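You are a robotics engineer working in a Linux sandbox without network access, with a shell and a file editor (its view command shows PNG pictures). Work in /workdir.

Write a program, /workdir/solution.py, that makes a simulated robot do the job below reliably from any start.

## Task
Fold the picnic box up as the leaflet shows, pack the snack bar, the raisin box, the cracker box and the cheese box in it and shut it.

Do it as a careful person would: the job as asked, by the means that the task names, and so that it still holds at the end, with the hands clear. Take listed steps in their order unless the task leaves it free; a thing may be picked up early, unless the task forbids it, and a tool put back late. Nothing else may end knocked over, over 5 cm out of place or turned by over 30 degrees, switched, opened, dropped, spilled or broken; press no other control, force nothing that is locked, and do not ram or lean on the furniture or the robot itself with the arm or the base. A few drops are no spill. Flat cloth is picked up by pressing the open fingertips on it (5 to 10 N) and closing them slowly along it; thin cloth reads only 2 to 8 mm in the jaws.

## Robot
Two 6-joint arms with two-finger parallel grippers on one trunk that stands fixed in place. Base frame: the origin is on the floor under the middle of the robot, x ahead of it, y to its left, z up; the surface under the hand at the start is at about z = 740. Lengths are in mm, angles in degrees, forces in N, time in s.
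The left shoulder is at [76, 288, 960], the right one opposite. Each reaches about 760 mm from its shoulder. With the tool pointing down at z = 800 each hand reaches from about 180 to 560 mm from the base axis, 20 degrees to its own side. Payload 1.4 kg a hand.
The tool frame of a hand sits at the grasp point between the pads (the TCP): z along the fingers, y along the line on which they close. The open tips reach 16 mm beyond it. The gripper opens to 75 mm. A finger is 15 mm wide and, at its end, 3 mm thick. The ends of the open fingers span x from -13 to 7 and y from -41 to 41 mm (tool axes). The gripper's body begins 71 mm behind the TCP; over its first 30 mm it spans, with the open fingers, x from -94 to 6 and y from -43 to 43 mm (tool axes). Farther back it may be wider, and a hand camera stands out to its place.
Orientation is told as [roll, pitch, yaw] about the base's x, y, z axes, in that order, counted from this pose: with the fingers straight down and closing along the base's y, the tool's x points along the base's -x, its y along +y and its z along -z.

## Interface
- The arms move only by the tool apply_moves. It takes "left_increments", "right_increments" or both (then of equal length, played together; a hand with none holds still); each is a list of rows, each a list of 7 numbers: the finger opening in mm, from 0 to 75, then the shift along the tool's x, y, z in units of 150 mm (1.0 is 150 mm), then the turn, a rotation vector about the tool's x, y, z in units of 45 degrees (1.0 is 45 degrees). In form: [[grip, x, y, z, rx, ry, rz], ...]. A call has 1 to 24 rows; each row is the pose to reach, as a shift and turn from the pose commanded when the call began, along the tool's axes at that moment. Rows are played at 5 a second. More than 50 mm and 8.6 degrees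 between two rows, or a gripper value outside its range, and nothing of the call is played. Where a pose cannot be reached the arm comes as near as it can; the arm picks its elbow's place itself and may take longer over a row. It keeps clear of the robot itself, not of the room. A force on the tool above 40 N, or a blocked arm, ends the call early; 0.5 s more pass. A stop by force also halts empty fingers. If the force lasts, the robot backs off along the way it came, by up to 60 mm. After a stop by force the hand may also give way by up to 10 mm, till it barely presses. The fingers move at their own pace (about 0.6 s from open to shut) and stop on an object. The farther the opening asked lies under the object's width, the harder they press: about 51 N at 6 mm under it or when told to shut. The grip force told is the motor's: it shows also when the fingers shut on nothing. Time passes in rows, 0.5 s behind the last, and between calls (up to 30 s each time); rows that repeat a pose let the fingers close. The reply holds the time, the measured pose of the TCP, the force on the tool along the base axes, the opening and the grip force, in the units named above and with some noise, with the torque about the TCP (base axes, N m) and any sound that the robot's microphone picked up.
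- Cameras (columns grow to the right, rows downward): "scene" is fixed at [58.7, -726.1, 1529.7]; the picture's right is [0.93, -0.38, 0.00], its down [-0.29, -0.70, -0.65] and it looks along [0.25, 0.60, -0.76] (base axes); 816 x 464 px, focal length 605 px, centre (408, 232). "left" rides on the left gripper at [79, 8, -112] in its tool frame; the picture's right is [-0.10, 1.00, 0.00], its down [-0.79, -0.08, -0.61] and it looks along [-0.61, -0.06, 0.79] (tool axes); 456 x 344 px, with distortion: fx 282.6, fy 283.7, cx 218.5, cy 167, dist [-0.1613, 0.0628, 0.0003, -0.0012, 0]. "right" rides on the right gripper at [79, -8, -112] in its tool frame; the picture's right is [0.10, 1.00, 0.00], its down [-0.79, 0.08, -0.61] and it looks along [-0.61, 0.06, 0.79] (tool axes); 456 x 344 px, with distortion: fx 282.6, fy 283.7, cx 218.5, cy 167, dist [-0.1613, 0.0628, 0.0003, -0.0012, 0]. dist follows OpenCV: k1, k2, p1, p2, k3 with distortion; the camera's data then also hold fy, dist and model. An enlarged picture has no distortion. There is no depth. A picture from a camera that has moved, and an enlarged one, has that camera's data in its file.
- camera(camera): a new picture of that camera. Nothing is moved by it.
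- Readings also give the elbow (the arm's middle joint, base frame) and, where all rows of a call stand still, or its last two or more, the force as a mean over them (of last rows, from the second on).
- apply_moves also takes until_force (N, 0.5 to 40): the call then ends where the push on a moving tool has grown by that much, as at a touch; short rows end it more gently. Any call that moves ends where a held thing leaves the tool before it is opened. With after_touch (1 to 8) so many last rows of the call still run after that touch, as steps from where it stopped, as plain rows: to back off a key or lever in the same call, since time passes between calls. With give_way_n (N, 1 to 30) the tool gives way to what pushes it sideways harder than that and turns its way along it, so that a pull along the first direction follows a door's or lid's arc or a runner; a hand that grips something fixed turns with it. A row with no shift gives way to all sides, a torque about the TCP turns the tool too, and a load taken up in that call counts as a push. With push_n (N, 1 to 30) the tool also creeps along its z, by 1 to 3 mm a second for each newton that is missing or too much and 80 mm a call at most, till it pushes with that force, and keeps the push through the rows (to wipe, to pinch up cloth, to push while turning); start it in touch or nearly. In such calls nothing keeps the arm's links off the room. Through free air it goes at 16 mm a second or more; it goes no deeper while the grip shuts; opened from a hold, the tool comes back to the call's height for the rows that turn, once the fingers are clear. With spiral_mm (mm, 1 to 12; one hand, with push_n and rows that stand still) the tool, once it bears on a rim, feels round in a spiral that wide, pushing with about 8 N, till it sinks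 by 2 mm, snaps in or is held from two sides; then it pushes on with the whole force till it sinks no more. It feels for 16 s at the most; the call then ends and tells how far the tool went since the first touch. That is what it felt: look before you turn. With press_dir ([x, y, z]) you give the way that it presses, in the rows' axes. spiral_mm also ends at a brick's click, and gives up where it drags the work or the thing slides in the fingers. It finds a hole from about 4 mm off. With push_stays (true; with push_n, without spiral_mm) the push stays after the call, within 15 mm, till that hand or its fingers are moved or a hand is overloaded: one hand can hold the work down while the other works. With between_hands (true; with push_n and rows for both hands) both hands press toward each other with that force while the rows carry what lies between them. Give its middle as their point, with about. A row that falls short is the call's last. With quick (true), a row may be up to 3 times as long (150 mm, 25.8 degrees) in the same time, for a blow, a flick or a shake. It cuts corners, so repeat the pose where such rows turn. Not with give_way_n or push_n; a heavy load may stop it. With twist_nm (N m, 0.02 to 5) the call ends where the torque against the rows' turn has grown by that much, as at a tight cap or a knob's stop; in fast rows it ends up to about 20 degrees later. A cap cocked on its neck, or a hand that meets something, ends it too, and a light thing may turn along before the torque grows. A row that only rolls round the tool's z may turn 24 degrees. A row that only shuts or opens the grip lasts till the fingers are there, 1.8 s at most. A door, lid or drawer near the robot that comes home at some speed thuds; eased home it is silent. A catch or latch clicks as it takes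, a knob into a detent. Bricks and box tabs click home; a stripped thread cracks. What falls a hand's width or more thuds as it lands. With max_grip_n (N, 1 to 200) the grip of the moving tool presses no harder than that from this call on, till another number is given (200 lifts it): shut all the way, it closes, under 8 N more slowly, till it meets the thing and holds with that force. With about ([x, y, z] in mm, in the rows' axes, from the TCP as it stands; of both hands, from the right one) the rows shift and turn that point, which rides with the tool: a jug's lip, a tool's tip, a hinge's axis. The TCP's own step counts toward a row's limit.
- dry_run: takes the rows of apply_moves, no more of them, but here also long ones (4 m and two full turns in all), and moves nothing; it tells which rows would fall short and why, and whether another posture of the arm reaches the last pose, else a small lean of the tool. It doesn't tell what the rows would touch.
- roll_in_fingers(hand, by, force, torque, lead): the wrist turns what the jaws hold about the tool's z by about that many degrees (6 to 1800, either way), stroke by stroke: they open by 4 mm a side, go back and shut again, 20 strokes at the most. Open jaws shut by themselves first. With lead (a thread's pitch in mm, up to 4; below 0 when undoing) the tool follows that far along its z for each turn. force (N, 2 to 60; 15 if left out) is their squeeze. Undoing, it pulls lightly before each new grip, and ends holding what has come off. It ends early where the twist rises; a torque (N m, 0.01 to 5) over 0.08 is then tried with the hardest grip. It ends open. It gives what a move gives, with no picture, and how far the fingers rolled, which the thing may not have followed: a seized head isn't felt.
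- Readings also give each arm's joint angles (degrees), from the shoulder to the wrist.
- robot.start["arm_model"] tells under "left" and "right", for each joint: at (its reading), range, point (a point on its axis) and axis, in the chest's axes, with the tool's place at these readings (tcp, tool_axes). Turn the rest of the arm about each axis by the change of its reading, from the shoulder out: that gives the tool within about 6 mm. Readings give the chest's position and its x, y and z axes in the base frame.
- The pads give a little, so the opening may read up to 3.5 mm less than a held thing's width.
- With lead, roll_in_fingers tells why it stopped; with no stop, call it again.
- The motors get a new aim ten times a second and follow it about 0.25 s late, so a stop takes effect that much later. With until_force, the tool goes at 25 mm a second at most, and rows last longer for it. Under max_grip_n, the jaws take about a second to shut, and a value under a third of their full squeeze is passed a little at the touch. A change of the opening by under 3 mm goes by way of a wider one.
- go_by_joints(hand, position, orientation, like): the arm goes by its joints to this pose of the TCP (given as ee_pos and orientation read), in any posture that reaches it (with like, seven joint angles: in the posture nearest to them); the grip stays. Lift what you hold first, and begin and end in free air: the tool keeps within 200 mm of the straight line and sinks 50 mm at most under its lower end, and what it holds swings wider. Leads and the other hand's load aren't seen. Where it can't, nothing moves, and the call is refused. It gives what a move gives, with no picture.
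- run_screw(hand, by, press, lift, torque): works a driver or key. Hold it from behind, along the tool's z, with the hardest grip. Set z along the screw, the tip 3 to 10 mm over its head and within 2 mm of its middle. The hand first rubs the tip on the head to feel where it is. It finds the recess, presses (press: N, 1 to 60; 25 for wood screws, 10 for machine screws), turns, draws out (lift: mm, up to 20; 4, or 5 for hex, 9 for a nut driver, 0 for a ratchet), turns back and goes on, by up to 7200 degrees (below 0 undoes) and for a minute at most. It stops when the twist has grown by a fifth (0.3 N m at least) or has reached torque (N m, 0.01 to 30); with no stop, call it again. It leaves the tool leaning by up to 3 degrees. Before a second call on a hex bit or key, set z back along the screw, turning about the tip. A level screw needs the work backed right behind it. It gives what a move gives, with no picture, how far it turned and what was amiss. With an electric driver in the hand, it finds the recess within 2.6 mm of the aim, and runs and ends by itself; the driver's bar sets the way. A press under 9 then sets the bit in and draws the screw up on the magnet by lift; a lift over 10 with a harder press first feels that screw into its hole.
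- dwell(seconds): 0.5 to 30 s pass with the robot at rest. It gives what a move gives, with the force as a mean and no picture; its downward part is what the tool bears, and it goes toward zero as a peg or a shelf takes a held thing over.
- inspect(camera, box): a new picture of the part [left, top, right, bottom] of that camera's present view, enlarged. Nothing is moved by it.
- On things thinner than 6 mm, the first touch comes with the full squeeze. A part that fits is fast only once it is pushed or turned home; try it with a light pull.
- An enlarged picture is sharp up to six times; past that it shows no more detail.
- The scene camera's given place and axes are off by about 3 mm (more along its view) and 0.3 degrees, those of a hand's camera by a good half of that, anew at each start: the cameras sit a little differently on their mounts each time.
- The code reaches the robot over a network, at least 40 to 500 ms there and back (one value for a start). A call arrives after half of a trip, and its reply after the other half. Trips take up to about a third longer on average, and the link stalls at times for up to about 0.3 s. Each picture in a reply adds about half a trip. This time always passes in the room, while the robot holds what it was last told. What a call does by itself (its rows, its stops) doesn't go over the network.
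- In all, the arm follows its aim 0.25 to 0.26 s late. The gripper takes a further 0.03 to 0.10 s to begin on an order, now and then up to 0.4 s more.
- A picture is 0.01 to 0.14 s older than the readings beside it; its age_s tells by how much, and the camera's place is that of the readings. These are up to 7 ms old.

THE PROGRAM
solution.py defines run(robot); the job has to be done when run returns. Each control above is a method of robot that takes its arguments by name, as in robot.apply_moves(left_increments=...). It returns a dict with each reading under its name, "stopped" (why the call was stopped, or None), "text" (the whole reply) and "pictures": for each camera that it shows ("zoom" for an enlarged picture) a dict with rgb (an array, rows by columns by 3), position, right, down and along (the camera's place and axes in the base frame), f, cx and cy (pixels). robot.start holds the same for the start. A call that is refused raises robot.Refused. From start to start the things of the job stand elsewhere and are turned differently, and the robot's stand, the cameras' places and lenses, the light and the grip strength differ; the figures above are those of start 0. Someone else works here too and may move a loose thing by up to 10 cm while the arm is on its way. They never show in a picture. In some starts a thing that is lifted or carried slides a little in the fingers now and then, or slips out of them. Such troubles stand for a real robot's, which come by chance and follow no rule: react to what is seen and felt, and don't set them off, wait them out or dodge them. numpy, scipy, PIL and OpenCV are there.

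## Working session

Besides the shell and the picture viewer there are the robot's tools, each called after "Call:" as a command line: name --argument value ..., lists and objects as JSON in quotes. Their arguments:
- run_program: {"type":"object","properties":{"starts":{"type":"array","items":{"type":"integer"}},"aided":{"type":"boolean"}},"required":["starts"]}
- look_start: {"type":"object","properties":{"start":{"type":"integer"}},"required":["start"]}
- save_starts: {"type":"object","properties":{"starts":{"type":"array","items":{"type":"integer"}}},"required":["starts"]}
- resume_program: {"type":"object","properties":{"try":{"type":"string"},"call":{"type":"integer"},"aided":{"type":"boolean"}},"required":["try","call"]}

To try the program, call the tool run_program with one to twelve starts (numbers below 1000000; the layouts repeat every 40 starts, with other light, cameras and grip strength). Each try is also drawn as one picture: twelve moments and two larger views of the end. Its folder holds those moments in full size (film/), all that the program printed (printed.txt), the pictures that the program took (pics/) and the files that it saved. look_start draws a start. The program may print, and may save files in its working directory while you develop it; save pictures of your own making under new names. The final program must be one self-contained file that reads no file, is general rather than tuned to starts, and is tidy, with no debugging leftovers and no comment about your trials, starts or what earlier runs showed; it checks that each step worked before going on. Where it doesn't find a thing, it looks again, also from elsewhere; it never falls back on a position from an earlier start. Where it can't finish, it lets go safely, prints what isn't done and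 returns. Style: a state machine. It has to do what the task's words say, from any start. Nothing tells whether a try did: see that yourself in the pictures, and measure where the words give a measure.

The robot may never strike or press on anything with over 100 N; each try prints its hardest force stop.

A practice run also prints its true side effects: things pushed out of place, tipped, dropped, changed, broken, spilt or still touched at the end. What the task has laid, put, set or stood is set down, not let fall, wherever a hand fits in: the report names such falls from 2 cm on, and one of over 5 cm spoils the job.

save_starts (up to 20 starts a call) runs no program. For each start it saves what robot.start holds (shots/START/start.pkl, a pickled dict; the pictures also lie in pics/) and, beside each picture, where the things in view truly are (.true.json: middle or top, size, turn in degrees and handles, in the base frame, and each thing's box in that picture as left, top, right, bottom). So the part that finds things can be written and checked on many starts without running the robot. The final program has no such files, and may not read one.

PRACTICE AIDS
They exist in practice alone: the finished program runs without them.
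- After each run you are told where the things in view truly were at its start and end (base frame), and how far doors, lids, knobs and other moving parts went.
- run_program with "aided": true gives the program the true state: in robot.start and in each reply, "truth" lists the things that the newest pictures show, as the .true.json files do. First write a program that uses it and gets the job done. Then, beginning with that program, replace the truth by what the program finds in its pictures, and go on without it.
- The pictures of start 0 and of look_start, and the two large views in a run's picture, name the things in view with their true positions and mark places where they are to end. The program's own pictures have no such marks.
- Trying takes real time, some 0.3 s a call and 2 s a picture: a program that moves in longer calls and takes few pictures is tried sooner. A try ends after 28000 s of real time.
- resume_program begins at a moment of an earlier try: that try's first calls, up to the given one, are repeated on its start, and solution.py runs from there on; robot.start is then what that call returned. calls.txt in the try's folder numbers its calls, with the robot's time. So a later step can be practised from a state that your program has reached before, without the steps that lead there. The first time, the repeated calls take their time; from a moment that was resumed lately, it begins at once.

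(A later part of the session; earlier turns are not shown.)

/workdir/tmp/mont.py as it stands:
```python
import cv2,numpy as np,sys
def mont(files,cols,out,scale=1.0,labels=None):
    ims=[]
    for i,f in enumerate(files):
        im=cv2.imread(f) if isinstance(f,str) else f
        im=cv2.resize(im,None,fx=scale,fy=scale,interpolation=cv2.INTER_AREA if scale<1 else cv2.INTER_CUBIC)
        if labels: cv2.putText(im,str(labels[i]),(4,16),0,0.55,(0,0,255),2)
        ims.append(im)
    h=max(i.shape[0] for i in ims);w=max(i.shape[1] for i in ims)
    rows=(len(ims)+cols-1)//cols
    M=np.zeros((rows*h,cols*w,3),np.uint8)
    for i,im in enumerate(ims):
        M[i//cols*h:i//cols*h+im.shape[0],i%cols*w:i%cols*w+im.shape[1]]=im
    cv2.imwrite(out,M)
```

Call:
run_program --starts '[22]' --aided true

```text
start 22: the program ran to its end; ended at 1 s after 7 calls; force stops 0; side effects: none; picture: runs/003_start22/film.png
truly, at the start (base frame, mm): picnic box middle [413.0, -10.0, 741.0], turned -107.0 degrees; snack bar middle [443.0, 324.0, 750.0], turned -100.0 degrees; picnic box inside top [417.0, -11.0, 743.0], turned -107.0 degrees; raisin box middle [647.0, 134.0, 768.0], turned 139.0 degrees; cracker box middle [333.0, -280.0, 768.0], turned -127.0 degrees; cheese box middle [537.0, -388.0, 765.0], turned 136.0 degrees; picnic box left front ear middle [361.0, 148.0, 741.0], turned to -0.0 degrees (shut 90.0, open 0.0); picnic box front wall middle [320.0, 19.0, 741.0], turned to 0.0 degrees (shut 90.0, open 0.0); picnic box left outer wall middle [455.0, 124.0, 741.0], turned to 0.0 degrees (shut 90.0, open 0.0); picnic box left wall top middle [465.0, 157.0, 741.0], turned to 0.0 degrees (shut 90.0, open 0.0); picnic box right front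 ear middle [281.0, -110.0, 741.0], turned to -0.0 degrees (shut 90.0, open 0.0); picnic box left inner wall middle [475.0, 190.0, 741.0], turned to 0.0 degrees (shut 90.0, open 0.0); picnic box right outer wall middle [371.0, -143.0, 741.0], turned to 0.0 degrees (shut 90.0, open 0.0); picnic box right wall top middle [361.0, -177.0, 741.0], turned to 0.0 degrees (shut 90.0, open 0.0); picnic box right inner wall middle [351.0, -209.0, 741.0], turned to 0.0 degrees (shut 90.0, open 0.0); picnic box left back ear middle [545.0, 90.0, 741.0], turned to 0.0 degrees (shut 90.0, open 0.0)
truly, at the end (base frame, mm): picnic box middle [413.0, -10.0, 741.0], turned -107.0 degrees; snack bar middle [443.0, 324.0, 750.0], turned -100.0 degrees; picnic box inside top [417.0, -11.0, 743.0], turned -107.0 degrees; raisin box middle [647.0, 134.0, 768.0], turned 139.0 degrees; cracker box middle [333.0, -280.0, 768.0], turned -127.0 degrees; cheese box middle [537.0, -388.0, 765.0], turned 136.0 degrees; picnic box left front ear middle [361.0, 148.0, 741.0], turned to -0.0 degrees (shut 90.0, open 0.0); picnic box front wall middle [320.0, 19.0, 741.0], turned to 0.0 degrees (shut 90.0, open 0.0); picnic box left outer wall middle [455.0, 124.0, 741.0], turned to 0.0 degrees (shut 90.0, open 0.0); picnic box left wall top middle [465.0, 157.0, 741.0], turned to 0.0 degrees (shut 90.0, open 0.0); picnic box right front ear middle [281.0, -110.0, 741.0], turned to -0.0 degrees (shut 90.0, open 0.0); picnic box left inner wall middle [475.0, 190.0, 741.0], turned to 0.0 degrees (shut 90.0, open 0.0); picnic box right outer wall middle [371.0, -143.0, 741.0], turned to 0.0 degrees (shut 90.0, open 0.0); picnic box right wall top middle [361.0, -177.0, 741.0], turned to 0.0 degrees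 (shut 90.0, open 0.0); picnic box right inner wall middle [351.0, -209.0, 741.0], turned to 0.0 degrees (shut 90.0, open 0.0); picnic box left back ear middle [545.0, 90.0, 741.0], turned to 0.0 degrees (shut 90.0, open 0.0)
truly, parts that move: picnic box left front ear turns from 90 (shut) to 0 (open) degrees: -0 at the start, -0 to -0 on the way, -0 at the end; picnic box front wall turns from 90 (shut) to 0 (open) degrees: 0 at the start, 0 to 0 on the way, 0 at the end; picnic box left outer wall turns from 90 (shut) to 0 (open) degrees: 0 at the start, 0 to 0 on the way, 0 at the end; picnic box left wall top turns from 90 (shut) to 0 (open) degrees: 0 at the start, 0 to 0 on the way, 0 at the end; picnic box right front ear turns from 90 (shut) to 0 (open) degrees: -0 at the start, -0 to -0 on the way, -0 at the end; picnic box left inner wall turns from 90 (shut) to 0 (open) degrees: 0 at the start, 0 to 0 on the way, 0 at the end; picnic box right outer wall turns from 90 (shut) to 0 (open) degrees: 0 at the start, 0 to 0 on the way, 0 at the end; picnic box right wall top turns from 90 (shut) to 0 (open) degrees: 0 at the start, 0 to 0 on the way, 0 at the end
'name': 'raisin box', 'centre': [647.0, 134.0, 768.0], 'size': [42.0, 19.0, 56.0], 'yaw': 139.0, 'tilt': 0, 'foot_top_z': [740.0, 796.0]}, {'name': 'cracker box', 'centre': [333.0, -280.0, 768.0], 'size': [52.0, 22.0, 56.0], 'yaw': -127.0, 'tilt': 0, 'foot_top_z': [740.0, 796.0]}, {'name': 'cheese box', 'centre': [537.0, -388.0, 765.0], 'size': [46.0, 20.0, 50.0], 'yaw': 136.0, 'tilt': 0, 'foot_top_z': [740.0, 790.0]}, {'name': 'picnic box left front ear', 'centre': [361.0, 148.0, 741.0], 'handles': [[372.0, 170.0, 741.0]], 'moves': 'turns', 'axis': [0.95, -0.3, 0.0], 'pivot': [350.0, 120.0, 741.0], 'now':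 -0.0, 'shut_open': [90.0, 0.0]}, {'name': 'picnic box front wall', 'centre': [320.0, 19.0, 741.0], 'moves': 'turns', 'axis': [0.3, 0.95, 0.0], 'pivot': [350.0, 10.0, 741.0], 'now': 0.0, 'shut_open': [90.0, 0.0]}, {'name': 'picnic box left outer wall', 'centre': [455.0, 124.0, 741.0], 'moves': 'turns', 'axis': [0.95, -0.3, 0.0], 'pivot': [445.0, 94.0, 741.0], 'now': 0.0, 'shut_open': [90.0, 0.0]}, {'name': 'picnic box left wall top', 'centre': [465.0, 157.0, 741.0], 'moves': 'turns', 'axis': [0.95, -0.3, 0.0], 'pivot': [464.0, 154.0, 741.0], 'now': 0.0, 'shut_open': [90.0, 0.0]}, {'name': 'picnic box right front ear', 'centre': [281.0, -110.0, 741.0], 'handles': [[277.0, -134.0, 741.0]], 'moves': 'turns', 'axis': [-0.95, 0.3, 0.0], 'pivot': [288.0, -81.0, 741.0], 'now': -0.0, 'shut_open': [90.0, 0.0]}, {'name': 'picnic box left inner wall', 'centre': [475.0, 190.0, 741.0], 'handles': [[482.0, 212.0, 741.0]], 'moves': 'turns', 'axis': [0.95, -0.3, 0.0], 'pivot': [466.0, 160.0, 741.0], 'now': 0.0, 'shut_open': [90.0, 0.0]}, {'name': 'picnic box right outer wall', 'centre': [371.0, -143.0, 741.0], 'moves': 'turns', 'axis': [-0.95, 0.3, 0.0], 'pivot': [381.0, -113.0, 741.0], 'now': 0.0, 'shut_open': [90.0, 0.0]}, {'name': 'picnic box right wall top', 'centre': [361.0, -177.0, 741.0], 'moves': 'turns', 'axis': [-0.95, 0.3, 0.0], 'pivot': [362.0, -173.0, 741.0], 'now': 0.0, 'shut_open': [90.0, 0.0]}, {'name': 'picnic box right inner wall', 'centre': [351.0, -209.0, 741.0], 'handles': [[344.0, -232.0, 741.0]], 'moves': 'turns', 'axis': [-0.95, 0.3, 0.0], 'pivot': [360.0, -180.0, 741.0], 'now': 0.0, 'shut_open': [90.0, 0.0]}, {'name': 'picnic box left back ear', 'centre': [545.0, 90.0, 741.0], 'handles': [[549.0, 115.0, 741.0]], 'moves': 'turns', 'axis': [0.95, -0.3, 0.0], 'pivot':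 [538.0, 61.0, 741.0], 'now': 0.0, 'shut_open': [90.0, 0.0]}]
['Refused', 'start']
```

```bash
cd /workdir && ls runs/003_start22 runs/003_start22/*/ ; head -c 2500 runs/003_start22/printed.txt; cat runs/003_start22/calls.txt
```

```text
runs/003_start22:
blank.pkl
blank.png
calls.txt
film
film.png
leaf.pkl
leaf.png
leafa.pkl
leafa.png
leafb.pkl
leafb.png
leafc.pkl
leafc.png
leafd.pkl
leafd.png
pics
printed.txt
solution.py

runs/003_start22/film/:
00_0s.png
01_0s.png
02_0s.png
03_1s.png
04_1s.png
05_1s.png
06_1s.png
07_1s.png
08_1s.png
09_1s.png
10_1s.png
11_1s.png

runs/003_start22/pics/:
000_left.json
000_left.png
000_right.json
000_right.png
000_scene.json
000_scene.png
001_zoom.json
001_zoom.png
002_zoom.json
002_zoom.png
003_zoom.json
003_zoom.png
004_zoom.json
004_zoom.png
005_zoom.json
005_zoom.png
006_zoom.json
006_zoom.png
007_scene.json
007_scene.png
leaf (464, 816, 3) {'position': array([ 415. , -753.2, 1483.8]), 'right': array([ 0.9927, -0.1205,  0.    ]), 'down': array([-0.0825, -0.6794, -0.7291]), 'along': array([ 0.0878,  0.7238, -0.6844]), 'f': 867.2, 'cx': 127.6, 'cy': 273.3, 'age_s': 0.055} 1.69 times; it has an f, cx and cy of its own
leafa (464, 816, 3) {'position': array([ 415. , -753.2, 1483.8]), 'right': array([ 0.9927, -0.1205,  0.    ]), 'down': array([-0.0825, -0.6794, -0.7291]), 'along': array([ 0.0878,  0.7238, -0.6844]), 'f': 1987.3, 'cx': -257.1, 'cy': 587.7, 'age_s': 0.071} 3.87 times; it has an f, cx and cy of its own
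leafb (464, 816, 3) {'position': array([ 415. , -753.2, 1483.8]), 'right': array([ 0.9927, -0.1205,  0.    ]), 'down': array([-0.0825, -0.6794, -0.7291]), 'along': array([ 0.0878,  0.7238, -0.6844]), 'f': 1834.5, 'cx': -491.4, 'cy': 364.1, 'age_s': 0.097} 3.57 times; it has an f, cx and cy of its own
leafc (464, 816, 3) {'position': array([ 415. , -753.2, 1483.8]), 'right': array([ 0.9927, -0.1205,  0.    ]), 'down': array([-0.0825, -0.6794, -0.7291]), 'along': array([ 0.0878,  0.7238, -0.6844]), 'f': 1834.5, 'cx': -134.5, 'cy': 257.0, 'age_s': 0.056} 3.57 times; it has an f, cx and cy of its own
leafd (464, 816, 3) {'position': array([ 415. , -753.2, 1483.8]), 'right': array([ 0.9927, -0.1205,  0.    ]), 'down': array([-0.0825, -0.6794, -0.7291]), 'along': array([ 0.0878,  0.7238, -0.6844]), 'f': 1987.3, 'cx': -411.7, 'cy': 46.4, 'age_s': 0.082} 3.87 times; it has an f, cx and cy of its own
blank (464, 816, 3) {'position': array([ 415. , -753.2, 1483.8]), 'right': array([ 0.9927, -0.1205,  0.    ]), 'down': array([-0.0825, -0.6794, -0.7291]), 'along': array([ 0.0878,  0.7238, -0.6844]), 'f': 1223.0, 'cx': 427.0, 'cy': 147.5, 'age_s': 0.041} 2.38 times; it has an f, cx and cy of its own
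dict_keys(['stopped', 'text', 'taken', 'truth', 'pictures'])
taken
[{'name': 'picnic box', 'centre': [413.0, -10.0, 741.0], 'size': [216.0, 133.0, 3.0], 'yaw': -107.0, 'tilt': 0, 'foot_top_z': [740.0, 743.0]}, {'name': 'snack bar', 'centre': [443.0, 324.0, 750.0], 'size': [125.0, 34.0, 21.0], 'yaw': -100.0, 'tilt': 0, 'foot_top_z': [740.0, 761.0]}, {'name': 'picnic box inside', 'top': [417.0, -11.0, 743.0], 'size': [172.0, 106.0], 'yaw': -107.0}, {'name': 'raisin box', 'centre': [647.0, 134.0, 768.0], 'size': [42.0, 19.0, 56.0], 'yaw': 139.0, 'tilt': 0, 'foot_top_z': [740.0, 796.0]}, {'name': 'cracker box', 'centre': [333.0, -280.0, 768.0], 'size': [52.0, 22.0, 56.0], 'yaw': -127.0, '1 0.1 s inspect
2 0.2 s inspect
3 0.4 s inspect
4 0.5 s inspect
5 0.7 s inspect
6 0.9 s inspect
7 1.0 s camera
```

View /workdir/runs/003_start22/blank.png

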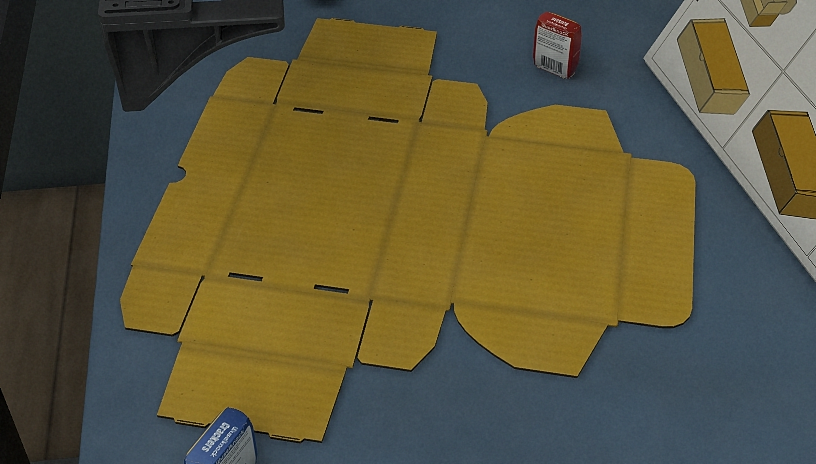

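```bash
cd /workdir && python3 - <<'E'
import sys;sys.path.insert(0,'tmp')
from mont import *
mont([f'runs/003_start22/leaf{c}.png' for c in 'abcd'],2,'tmp/m1.png',1.0)
E
```

```text
(no output)
```

View /workdir/tmp/m1.png

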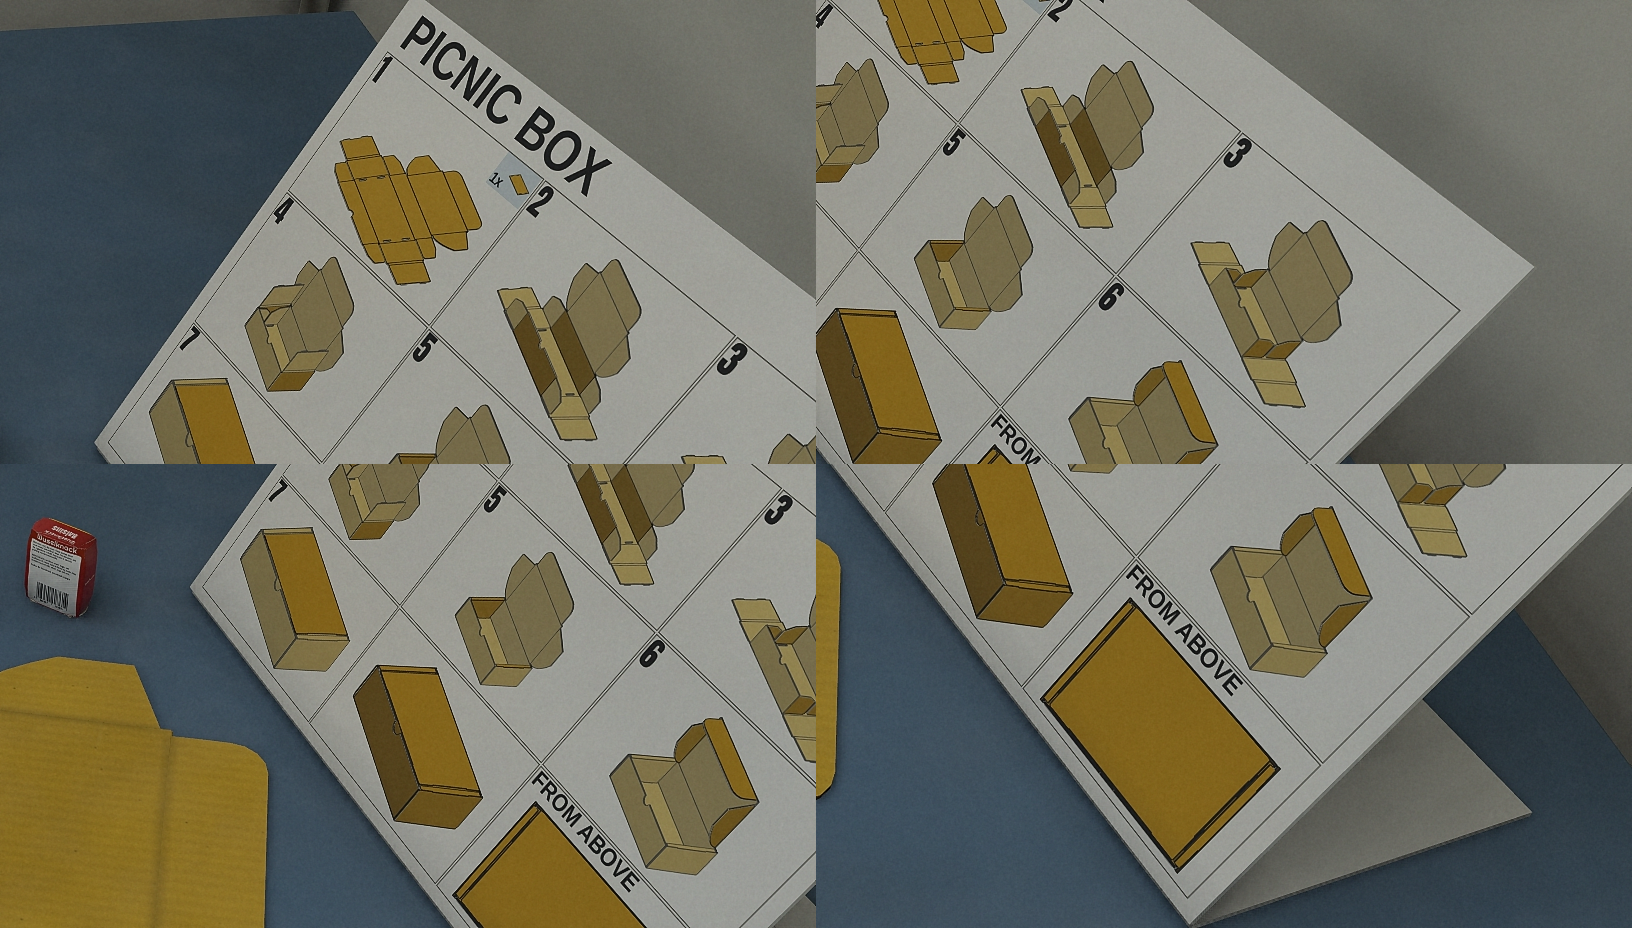

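```bash
cd /workdir && python3 - <<'E'
import json,pickle,numpy as np,cv2
# mean geometry of parts in the box frame
acc={}
for i in range(40):
    T={}
    for c in ['scene','left','right']:
        for t in json.load(open(f'shots/{i}/pics/000_{c}.true.json'))['things']: T[t['name']]=t
    b=T['picnic box']; c=np.array(b['centre'][:2])
    l=T.get('picnic box left inner wall'); r=T.get('picnic box right inner wall')
    a=np.radians(b['yaw']+90)
    if l and r:
        d=np.array(l['centre'][:2])-r['centre'][:2]; a=np.arctan2(d[1],d[0])-np.pi/2
    R=np.array([[np.cos(a),np.sin(a)],[-np.sin(a),np.cos(a)]])
    for n,t in T.items():
        if not n.startswith('picnic box '): continue
        for k in ['centre','pivot','top']:
            if k in t: acc.setdefault((n,k),[]).append(R@(np.array(t[k][:2])-c))
        if 'handles' in t: acc.setdefault((n,'h'),[]).append(R@(np.array(t['handles'][0][:2])-c))
for k,v in sorted(acc.items()): print(k,len(v),np.mean(v,0).round(1),np.std(v,0).round(1))
r=pickle.load(open('runs/003_start22/blank.pkl','rb'));p=r['pictures']['zoom']
a=np.radians(-17.3);c=np.array([413,-10,742.5])
S=2.2
us=np.arange(-160,360,1/S);vs=np.arange(260,-260,-1/S)
U,V=np.meshgrid(us,vs)
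P=c+U[...,None]*np.array([np.cos(a),np.sin(a),0])+V[...,None]*np.array([-np.sin(a),np.cos(a),0])-p['position']
z=P@p['along'];x=P@p['right']/z*p['f']+p['cx'];y=P@p['down']/z*p['f']+p['cy']
im=cv2.remap(p['rgb'][:,:,::-1],x.astype('f4'),y.astype('f4'),cv2.INTER_CUBIC)
im=np.clip(im*1.5,0,255).astype('u1')
for u in range(-150,360,50):
    X=int((u+160)*S);cv2.line(im,(X,0),(X,14),(255,255,255));cv2.putText(im,str(u),(X-12,30),0,.45,(255,255,255))
for v in range(-250,260,50):
    Y=int((260-v)*S);cv2.line(im,(0,Y),(14,Y),(255,255,255));cv2.putText(im,str(v),(16,Y+4),0,.45,(255,255,255))
cv2.imwrite('tmp/m1.png',im)
E
```

```text
('picnic box back wall', 'centre') 28 [98.3  0. ] [0.4 0.6]
('picnic box back wall', 'pivot') 28 [66.6  0.1] [0.4 0.5]
('picnic box front wall', 'centre') 33 [-97.7  -0.1] [0.4 0.5]
('picnic box front wall', 'pivot') 33 [-66.4  -0. ] [0.4 0.4]
('picnic box inside', 'top') 40 [4.1 0.1] [0.3 0.4]
('picnic box left back ear', 'centre') 29 [ 96.9 134.8] [0.6 0.6]
('picnic box left back ear', 'h') 29 [ 92.9 159.5] [0.8 0.6]
('picnic box left back ear', 'pivot') 29 [ 98.8 104.9] [0.6 0.6]
('picnic box left front ear', 'centre') 31 [-96.5 134.9] [0.6 0.5]
('picnic box left front ear', 'h') 31 [-92.5 159.6] [0.8 0.5]
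('picnic box left front ear', 'pivot') 31 [-98.6 105. ] [0.6 0.4]
('picnic box left inner wall', 'centre') 34 [2.000e-01 2.092e+02] [0.9 0.4]
('picnic box left inner wall', 'h') 34 [2.000e-01 2.325e+02] [1.  0.4]
('picnic box left inner wall', 'pivot') 34 [  0.2 178.2] [0.9 0.4]
('picnic box left lid wing', 'centre') 12 [196.3 120.3] [1.  1.2]
('picnic box left lid wing', 'h') 12 [210.7 142.6] [1.1 1.2]
('picnic box left lid wing', 'pivot') 12 [193.   96.6] [0.7 1.1]
('picnic box left outer wall', 'centre') 37 [  0.  140.1] [0.8 0.5]
('picnic box left outer wall', 'pivot') 37 [1.000e-01 1.083e+02] [0.6 0.3]
('picnic box left wall top', 'centre') 33 [1.000e-01 1.749e+02] [0.7 0.5]
('picnic box left wall top', 'pivot') 33 [  0.2 171.3] [0.7 0.3]
('picnic box lid', 'centre') 8 [ 1.944e+02 -1.000e-01] [0.3 0.7]
('picnic box lid', 'pivot') 8 [129.5   0. ] [0.4 0.6]
('picnic box right back ear', 'centre') 19 [  96.9 -134.6] [0.6 0.5]
('picnic box right back ear', 'h') 19 [  93.  -159.1] [0.8 0.5]
('picnic box right back ear', 'pivot') 19 [  99.  -104.5] [0.5 0.5]
('picnic box right front ear', 'centre') 36 [ -96.6 -134.8] [0.6 0.5]
('picnic box right front ear', 'h') 36 [ -92.6 -159.3] [0.6 0.5]
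('picnic box right front ear', 'pivot') 36 [ -98.7 -104.8] [0.5 0.4]
('picnic box right inner wall', 'centre') 25 [ 2.00e-01 -2.09e+02] [0.7 0.4]
('picnic box right inner wall', 'h') 25 [   0.3 -232.2] [0.7 0.3]
('picnic box right inner wall', 'pivot') 25 [   0.3 -178. ] [0.7 0.3]
('picnic box right lid wing', 'centre') 6 [ 196.4 -119.8] [0.5 0.6]
('picnic box right lid wing', 'h') 6 [ 211.  -142.2] [0.6 0.6]
('picnic box right lid wing', 'pivot') 6 [193.1 -96.2] [0.7 0.6]
('picnic box right outer wall', 'centre') 37 [ 1.000e-01 -1.399e+02] [0.6 0.4]
('picnic box right outer wall', 'pivot') 37 [   0.2 -108.2] [0.5 0.3]
('picnic box right wall top', 'centre') 33 [   0.2 -174.8] [0.7 0.4]
('picnic box right wall top', 'pivot') 33 [   0.2 -171.2] [0.7 0.3]
```

View /workdir/tmp/m1.png

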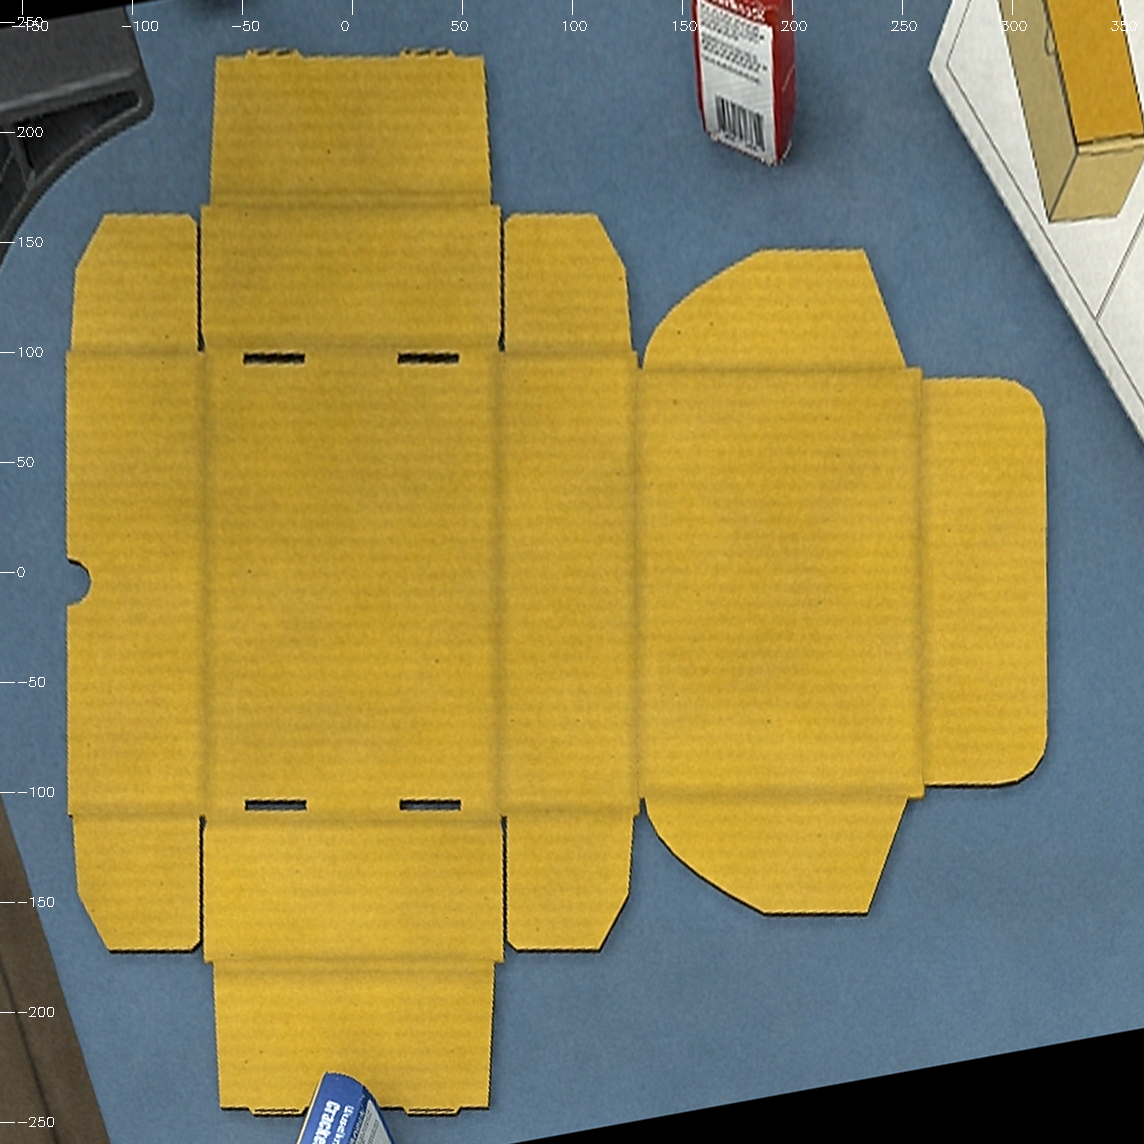

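```bash
cd /workdir
cat > solution.py <<'E'
import numpy as np, cv2, pickle, time
from scipy.spatial.transform import Rotation as Rot
R0=np.diag([-1.,1,-1])
def pose(r,h):
    return np.array(r[h+'_ee_pos'],float), Rot.from_euler('xyz',r[h+'_orientation'],degrees=True).as_matrix()@R0
def run(robot):
    log=[]
    def rec(n,r):
        log.append((n,r)); return r
    def zoom(n,P,w=130):
        c=robot.start['pictures']['scene'];d=P-c['position'];z=d@c['along']
        x=d@c['right']/z*c['f']+c['cx'];y=d@c['down']/z*c['f']+c['cy']
        r=rec(n,robot.inspect(camera='scene',box=[int(max(0,x-w)),int(max(0,y-w*.57)),int(min(816,x+w)),int(min(464,y+w*.57))]))
        cv2.imwrite(n+'.png',r['pictures']['zoom']['rgb'][:,:,::-1])
    p,R=pose(robot.start,'right')
    r=rec('m1',robot.apply_moves(right_increments=[[75,0,0,0.2*(i+1),0,0,0] for i in range(3)]))
    print(r['text'],list(r['pictures']), [k for k in r])
    p,R=pose(r,'right')
    zoom('z0',p+[40,0,70])
    r=rec('m2',robot.apply_moves(right_increments=[[75,0,0,0,0,0,0.5*(i+1)] for i in range(4)]))
    p,R=pose(r,'right')
    zoom('z1',p+[0,0,70])
    r=rec('m3',robot.apply_moves(right_increments=[[0,0,0,0,0,0,0] for i in range(4)]))
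    zoom('z2',p+[0,0,70])
    r=rec('m4',robot.apply_moves(right_increments=[[0,0,0,0,0,0,-0.5*(i+1)] for i in range(8)]))
    p,R=pose(r,'right')
    zoom('z3',p+[0,0,70])
    r=rec('d',robot.dry_run(right_increments=[[0,0,0,-1,0,0,0],[0,-3,0,0,0,0,0]]))
    print(r['text'],[k for k in r])
    pickle.dump(log,open('log.pkl','wb'))
E
```

```text
(no output)
```

Call:
run_program --starts '[0]'

```text
start 0: the program ran to its end; ended at 7 s after 9 calls; force stops 0; side effects: none; picture: runs/004_start0/film.png
truly, at the start (base frame, mm): picnic box middle [345.0, -52.0, 741.0], turned -88.0 degrees; snack bar middle [372.0, 305.0, 750.0], turned 10.0 degrees; picnic box inside top [349.0, -52.0, 743.0], turned -88.0 degrees; cracker box middle [448.0, -316.0, 768.0], turned -113.0 degrees; cheese box middle [322.0, -456.0, 765.0], turned -31.0 degrees; picnic box left outer wall middle [341.0, 88.0, 741.0], turned to 0.0 degrees (shut 90.0, open 0.0); picnic box right inner wall middle [351.0, -261.0, 741.0], turned to 0.0 degrees (shut 90.0, open 0.0); picnic box left wall top middle [340.0, 123.0, 741.0], turned to 0.0 degrees (shut 90.0, open 0.0); picnic box right wall top middle [350.0, -227.0, 741.0], turned to 0.0 degrees (shut 90.0, open 0.0); picnic box left inner wall middle [339.0, 157.0, 741.0], turned to 0.0 degrees (shut 90.0, open 0.0); picnic box left front ear middle [245.0, 80.0, 741.0], turned to -0.0 degrees (shut 90.0, open 0.0); picnic box right outer wall middle [349.0, -192.0, 741.0], turned to 0.0 degrees (shut 90.0, open 0.0); picnic box right front ear middle [253.0, -189.0, 741.0], turned to -0.0 degrees (shut 90.0, open 0.0); picnic box left back ear middle [438.0, 86.0, 741.0], turned to 0.0 degrees (shut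 90.0, open 0.0); picnic box right back ear middle [446.0, -184.0, 741.0], turned to 0.0 degrees (shut 90.0, open 0.0); picnic box front wall middle [248.0, -55.0, 741.0], turned to 0.0 degrees (shut 90.0, open 0.0)
truly, at the end (base frame, mm): picnic box middle [345.0, -52.0, 741.0], turned -88.0 degrees; snack bar middle [372.0, 305.0, 750.0], turned 10.0 degrees; picnic box inside top [349.0, -52.0, 743.0], turned -88.0 degrees; cracker box middle [448.0, -316.0, 768.0], turned -113.0 degrees; cheese box middle [322.0, -456.0, 765.0], turned -31.0 degrees; picnic box right inner wall middle [351.0, -261.0, 741.0], turned to 0.0 degrees (shut 90.0, open 0.0); picnic box right wall top middle [350.0, -227.0, 741.0], turned to 0.0 degrees (shut 90.0, open 0.0); picnic box right outer wall middle [349.0, -192.0, 741.0], turned to 0.0 degrees (shut 90.0, open 0.0); picnic box right front ear middle [253.0, -189.0, 741.0], turned to -0.0 degrees (shut 90.0, open 0.0); picnic box right back ear middle [446.0, -184.0, 741.0], turned to 0.0 degrees (shut 90.0, open 0.0); picnic box left outer wall middle [341.0, 88.0, 741.0], turned to 0.0 degrees (shut 90.0, open 0.0); picnic box left wall top middle [340.0, 123.0, 741.0], turned to 0.0 degrees (shut 90.0, open 0.0); picnic box left inner wall middle [339.0, 157.0, 741.0], turned to 0.0 degrees (shut 90.0, open 0.0); picnic box left front ear middle [245.0, 80.0, 741.0], turned to -0.0 degrees (shut 90.0, open 0.0); picnic box left back ear middle [438.0, 86.0, 741.0], turned to 0.0 degrees (shut 90.0, open 0.0); picnic box front wall middle [248.0, -55.0, 741.0], turned to 0.0 degrees (shut 90.0, open 0.0)
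truly, parts that move: picnic box left outer wall turns from 90 (shut) to 0 (open) degrees: 0 at the start, 0 to 0 on the way, 0 at the end; picnic box right inner wall turns from 90 (shut) to 0 (open) degrees: 0 at the start, 0 to 0 on the way, 0 at the end; picnic box left wall top turns from 90 (shut) to 0 (open) degrees: 0 at the start, 0 to 0 on the way, 0 at the end; picnic box right wall top turns from 90 (shut) to 0 (open) degrees: 0 at the start, 0 to 0 on the way, 0 at the end; picnic box left inner wall turns from 90 (shut) to 0 (open) degrees: 0 at the start, 0 to 0 on the way, 0 at the end; picnic box left front ear turns from 90 (shut) to 0 (open) degrees: -0 at the start, -0 to -0 on the way, -0 at the end; picnic box right outer wall turns from 90 (shut) to 0 (open) degrees: 0 at the start, 0 to 0 on the way, 0 at the end; picnic box right front ear turns from 90 (shut) to 0 (open) degrees: -0 at the start, -0 to -0 on the way, -0 at the end
time_s: 1.2
left_ee_pos: [325.3, 79.9, 952.4]
left_orientation: [0.0, -0.3, -0.1]
left_wrist_force: [-0.3, 0.2, -0.3]
left_wrist_torque: [0.02, -0.04, -0.01]
left_opening: 75.0
left_finger_force: 0.2
left_joint angles: [35.5, 23.8, 0.0, 81.9, 74.0, 90.2, 35.4]
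left_elbow: [162.9, 226.0, 1201.9]
right_ee_pos: [324.4, -265.0, 865.1]
right_orientation: [0.3, -0.3, 0.1]
right_wrist_force: [0.2, -0.4, 0.2]
right_wrist_torque: [0.01, 0.03, -0.05]
right_opening: 75.0
right_finger_force: 0.1
right_joint angles: [6.4, 13.6, 0.0, 116.3, 49.8, 89.8, 6.3]
right_elbow: [142.0, -291.0, 1217.0]
right joints allow a turn about the tool's z of: [110.0, -130.0]
chest position: [-0.0, -0.1, 960.0]
chest axes: [[1.0, 0.0, 0.0], [0.0, 1.0, 0.0], [0.0, 0.0, 1.0]] [] ['stopped', 'text', 'time_s', 'left_ee_pos', 'left_orientation', 'left_wrist_force', 'left_wrist_torque', 'left_opening', 'left_finger_force', 'left_joint angles', 'left_elbow', 'right_ee_pos', 'right_orientation', 'right_wrist_force', 'right_wrist_torque', 'right_opening', 'right_finger_force', 'right_joint angles', 'right_elbow', "right joints allow a turn about the tool's z of", 'chest position', 'chest axes', 'pictures']
right hand would fall short: row 2 (row 2: the arm would meet the other arm; short by 282.0 mm and 0.0 degrees; no clear posture reaches the last pose from here) ['stopped', 'text', 'right hand would fall short', 'pictures']
```

```bash
cd /workdir; d=$(ls -d runs/* | tail -1); cat $d/calls.txt; python3 - <<E
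import sys;sys.path.insert(0,'tmp')
from mont import *
mont([f'$d/z{c}.png' for c in '0123'],2,'tmp/m1.png',1.0)
E
```

```text
1 1.2 s apply_moves
2 1.3 s inspect
3 2.8 s apply_moves
4 2.9 s inspect
5 4.7 s apply_moves
6 4.8 s inspect
7 7.1 s apply_moves
8 7.1 s inspect
9 7.3 s dry_run
```

View /workdir/tmp/m1.png

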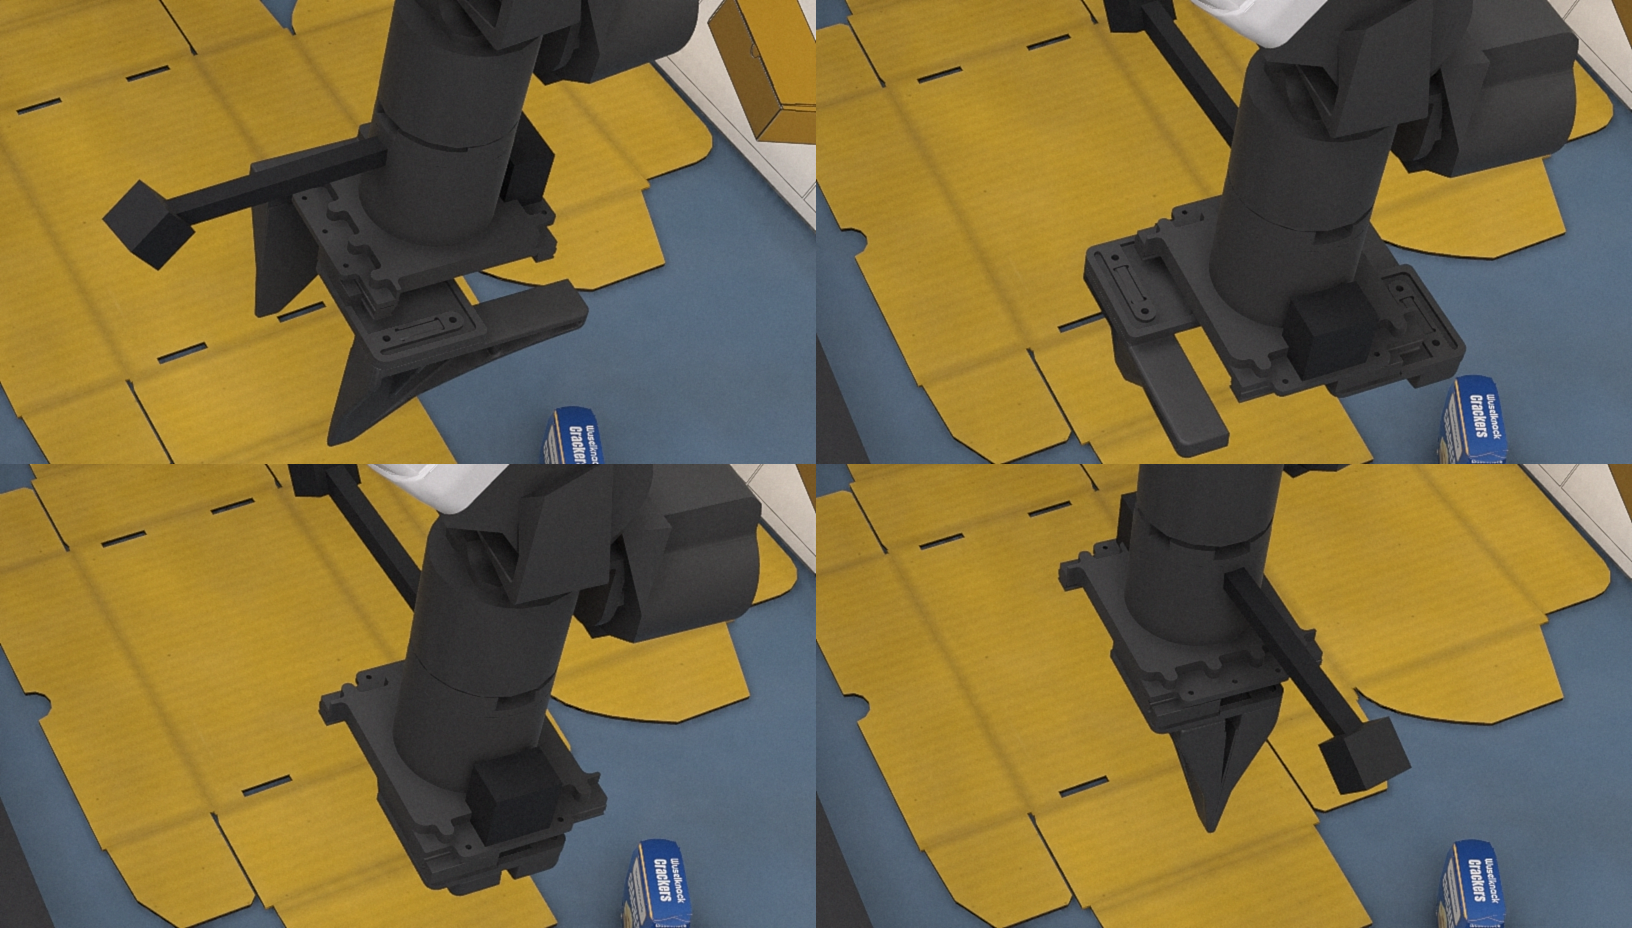

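```bash
cd /workdir && mkdir -p src && cat > src/base.py <<'E'
import numpy as np
import cv2
from scipy.spatial.transform import Rotation as Rot

DOWN = np.diag([-1.0, 1.0, -1.0])
HANDS = ("left", "right")
EX, EY, EZ = np.eye(3)


def vec(*a):
    return np.array(a, float)


def unit(v):
    return np.asarray(v, float) / np.linalg.norm(v)


def rot(axis, deg):
    return cv2.Rodrigues(unit(axis) * np.radians(deg))[0]


def expm(w):
    return cv2.Rodrigues(np.asarray(w, float))[0]


def logm(R):
    return Rot.from_matrix(R).as_rotvec()


def axes(z, x):
    """Tool axes with the fingers along z and the camera's side as near to x as can be."""
    z = unit(z)
    x = unit(x - z * (z @ np.asarray(x, float)))
    return np.column_stack([x, np.cross(z, x), z])


class Arm:
    """Kinematics of one arm, in the base frame."""

    def __init__(self, start, hand):
        m = start["arm_model"][hand]
        C, c = np.array(start["chest axes"]).T, np.array(start["chest position"])
        use = [0, 1, 3, 4, 5, 6]
        self.q0 = np.array(m["at"])[use]
        self.lo, self.hi = np.array(m["range"])[use].T
        self.point = np.array(m["point"])[use] @ C.T + c
        self.axis = np.array([unit(a) for a in np.array(m["axis"])[use] @ C.T])
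        self.tcp = C @ m["tcp"] + c
        self.tool = Rot.from_matrix(C @ np.array(m["tool_axes"]).T).as_matrix()

    def chain(self, q):
        R, t, points, dirs = np.eye(3), np.zeros(3), [], []
        for p, a, d in zip(self.point, self.axis, np.radians(q - self.q0)):
            points.append(R @ p + t)
            dirs.append(R @ a)
            R = R @ expm(a * d)
            t = points[-1] - R @ p
        return R @ self.tcp + t, R @ self.tool, np.array(points), np.array(dirs)

    def solve(self, p, R, q=None):
        """Joint angles for a pose, and by how much they miss it (mm, with 3 mm to a degree)."""
        q = self.q0.copy() if q is None else q.copy()
        for _ in range(40):
            p1, R1, points, dirs = self.chain(q)
            e = np.r_[p - p1, 170 * cv2.Rodrigues(R @ R1.T)[0].ravel()]
            if e @ e < 0.01:
                break
            J = np.vstack([np.cross(dirs, p1 - points).T, 170 * dirs.T])
            d = np.degrees(np.linalg.solve(J.T @ J + 100 * np.eye(6), J.T @ e))
            q = np.clip(q + d * min(1, 25 / np.abs(d).max()), self.lo, self.hi)
        return q, np.linalg.norm(e)
E
cat > src/exp0.py <<'E'
import pickle
def pose(r,h):
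    return np.array(r[h+'_ee_pos'],float), Rot.from_euler('xyz',r[h+'_orientation'],degrees=True).as_matrix()@DOWN
class Bot:
    def __init__(s,robot):
        s.robot=robot; s.r=robot.start; s.cmd={h:pose(s.r,h) for h in HANDS}; s.grip={h:s.r[h+'_opening'] for h in HANDS}
        s.log=[]; s.n=0; s.scene=None
    def rec(s,n,r):
        s.log.append((n,r,dict(s.cmd))); return r
    def path(s,h,pts,grip=None,step=30,turn=7,**kw):
        if grip is not None: s.grip[h]=grip
        p,R=s.cmd[h]; rows=[]
        for p1,R1 in pts:
            w=logm(R.T@R1); n=int(max(1,np.ceil(np.linalg.norm(p1-p)/step),np.ceil(np.degrees(np.linalg.norm(w))/turn)))
            rows+=[(p+(p1-p)*k/n,R@expm(w*k/n)) for k in range(1,n+1)]
            p,R=p1,R1
        while rows:
            part,rows=rows[:24],rows[24:]
            p0,R0=s.cmd[h]
            inc=[[float(s.grip[h])]+[float(x) for x in np.r_[R0.T@(p-p0)/150,np.degrees(logm(R0.T@R))/45]] for p,R in part]
            s.r=s.robot.apply_moves(**{h+'_increments':inc},**kw)
            s.cmd[h]=part[-1]
            s.rec('move',s.r)
            if s.r['stopped']:
                print('stopped',s.r['stopped']); s.cmd[h]=pose(s.r,h); break
        return s.r
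    def go(s,h,p,R=None,**kw):
        return s.path(h,[(np.array(p,float),s.cmd[h][1] if R is None else R)],**kw)
    def zoom(s,n,P,w=130):
        c=s.scene;d=P-c['position'];z=d@c['along']
        x=d@c['right']/z*c['f']+c['cx'];y=d@c['down']/z*c['f']+c['cy']
        r=s.rec(n,s.robot.inspect(camera='scene',box=[int(max(0,x-w)),int(max(0,y-w*.57)),int(min(816,x+w)),int(min(464,y+w*.57))]))
        cv2.imwrite(n+'.png',r['pictures']['zoom']['rgb'][:,:,::-1]); return r
    def save(s): pickle.dump(s.log,open('log.pkl','wb'))
E
python3 - <<'E'
import sys;sys.path.insert(0,'src')
from base import *
import pickle
s=pickle.load(open('shots/0/start.pkl','rb'))
A=Arm(s,'right')
print(A.chain(np.array([6.4, 13.6, 116.3, 49.8, 89.8, 6.3]))[0])
P=vec(450,-330,980); d=unit(P-s['pictures']['scene']['position']); print(d)
z=unit(np.cross(d,EZ)); 
for zz in [z,unit(z+0.5*np.cross(d,z)),unit(z-0.5*np.cross(d,z))]:
  for x in [-d,d,np.cross(d,zz),-np.cross(d,zz)]:
    q,e=A.solve(P,axes(zz,x)); print(zz.round(2),x.round(2),q.round(),round(e,1))
for i in range(0,40,3):
    s=pickle.load(open(f'shots/{i}/start.pkl','rb')); print(i,s['left_ee_pos'],s['left_orientation'],s['right_ee_pos'],s['right_orientation'],s['chest position'],s['pictures']['scene']['position'],s['pictures']['scene']['f'],s['pictures']['left']['f'])
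E
```

```text
[ 323.69041589 -265.15496998  864.89253465]
[ 0.50011505  0.50624987 -0.70256388]
[ 0.71 -0.7   0.  ] [-0.5  -0.51  0.7 ] [  21.   31.  143.  -84.  155. -118.] 50.2
[ 0.71 -0.7   0.  ] [ 0.5   0.51 -0.7 ] [ 15.   6. 155. -71. 149.  45.] 0.1
[ 0.71 -0.7   0.  ] [-0.49 -0.5  -0.71] [ 20.  15. 142. -67. 155. -45.] 0.0
[ 0.71 -0.7   0.  ] [0.49 0.5  0.71] [ 14.  27. 158. -88. 148. 118.] 77.1
[ 0.42 -0.85 -0.32] [-0.5  -0.51  0.7 ] [ 21.  25. 108.  33. 161. -62.] 0.0
[ 0.42 -0.85 -0.32] [ 0.5   0.51 -0.7 ] [ 17.   5. 120.  29. 159. 105.] 0.0
[ 0.42 -0.85 -0.32] [-0.76 -0.13 -0.64] [ 18.  19. 103.  36. 160.  19.] 0.0
[ 0.42 -0.85 -0.32] [0.76 0.13 0.64] [  21.   13.  126.   27.  161. -118.] 106.6
[ 0.86 -0.41  0.32] [-0.5  -0.51  0.7 ] [  20.   58.  174.  -88.  152. -118.] 293.9
[ 0.86 -0.41  0.32] [ 0.5   0.51 -0.7 ] [  4.  23. 175. -88. 118.  32.] 205.7
[ 0.86 -0.41  0.32] [-0.12 -0.76 -0.64] [ 16.  31. 164. -88. 129. -63.] 172.5
[ 0.86 -0.41  0.32] [0.12 0.76 0.64] [ -2. 103. 175. -88. 105. 118.] 614.7
0 [325.3, 79.9, 952.4] [0.0, -0.3, -0.1] [324.0, -264.9, 952.1] [0.3, -0.2, 0.1] [-0.0, -0.1, 960.0] [  58.7 -726.1 1529.7] 605.3 282.6
3 [258.6, 467.3, 983.1] [0.4, 0.0, 0.1] [299.1, -147.6, 1012.0] [0.3, 0.1, 0.2] [-0.0, -0.0, 959.9] [ 202.5 -997.  1634.7] 637.4 282.6
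6 [331.4, 215.6, 984.4] [0.1, -0.1, -0.1] [323.8, -81.4, 952.4] [0.4, 0.0, 0.1] [0.0, 0.2, 960.1] [  55.6  664.5 1413.7] 491.8 282.6
9 [290.3, 164.8, 983.8] [-0.3, -0.1, -0.1] [272.2, -26.9, 977.2] [0.0, -0.1, 0.1] [-0.0, -0.0, 960.1] [ 323.3  657.  1607.2] 392.7 282.6
12 [347.1, 499.4, 952.4] [0.6, 0.0, 0.1] [343.5, -196.3, 979.0] [-0.1, -0.2, 0.1] [-0.1, -0.1, 959.9] [ 303.9  541.7 1677.7] 533.0 282.6
15 [306.0, 132.6, 1016.2] [-0.2, 0.1, -0.2] [299.1, -148.5, 976.0] [0.2, -0.1, 0.1] [-0.1, -0.1, 959.9] [  70.5 -732.6 1372.4] 610.9 282.6
18 [318.7, 99.2, 952.9] [-0.3, 0.0, -0.1] [305.0, -135.2, 985.0] [0.2, 0.1, 0.0] [0.1, 0.0, 959.9] [-9.0000e-01  5.9890e+02  1.4696e+03] 479.6 282.6
21 [286.7, 423.9, 952.8] [0.2, 0.4, 0.0] [289.6, -166.1, 1002.4] [0.2, 0.0, 0.1] [-0.0, 0.1, 959.9] [ 117.   518.2 1674.1] 525.7 282.6
24 [268.8, 48.2, 976.7] [-0.3, 0.0, -0.2] [292.0, -161.4, 979.5] [0.2, 0.0, 0.1] [-0.0, 0.1, 960.0] [ 137.2 -690.8 1592.2] 535.4 282.6
27 [318.9, 97.7, 952.4] [0.4, 0.3, -0.1] [321.9, -229.2, 952.2] [0.3, -0.2, 0.1] [-0.1, 0.2, 960.0] [ 113.9  577.  1605.3] 457.0 282.6
30 [283.7, 176.5, 1018.9] [0.1, -0.1, -0.2] [318.8, -100.4, 973.4] [0.0, -0.2, 0.2] [0.1, -0.1, 960.0] [ 403.5 -735.3 1374.8] 512.7 282.6
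33 [287.5, 169.5, 1007.0] [-0.2, 0.1, -0.2] [261.7, -78.0, 993.4] [0.3, 0.0, 0.1] [-0.0, -0.0, 960.1] [ 228.9 -611.7 1420.7] 486.9 282.6
36 [382.4, 195.9, 952.5] [-0.3, 0.2, -0.2] [258.0, -88.8, 1017.7] [0.3, 0.0, 0.0] [-0.0, 0.1, 960.0] [  331.3 -1021.7  1754.2] 637.4 282.6
39 [312.9, 116.0, 952.4] [-0.2, 0.1, -0.2] [266.4, -450.4, 978.9] [-0.5, 0.1, -0.1] [-0.0, -0.1, 960.0] [ 423.9 -621.9 1638.6] 531.3 282.6
```

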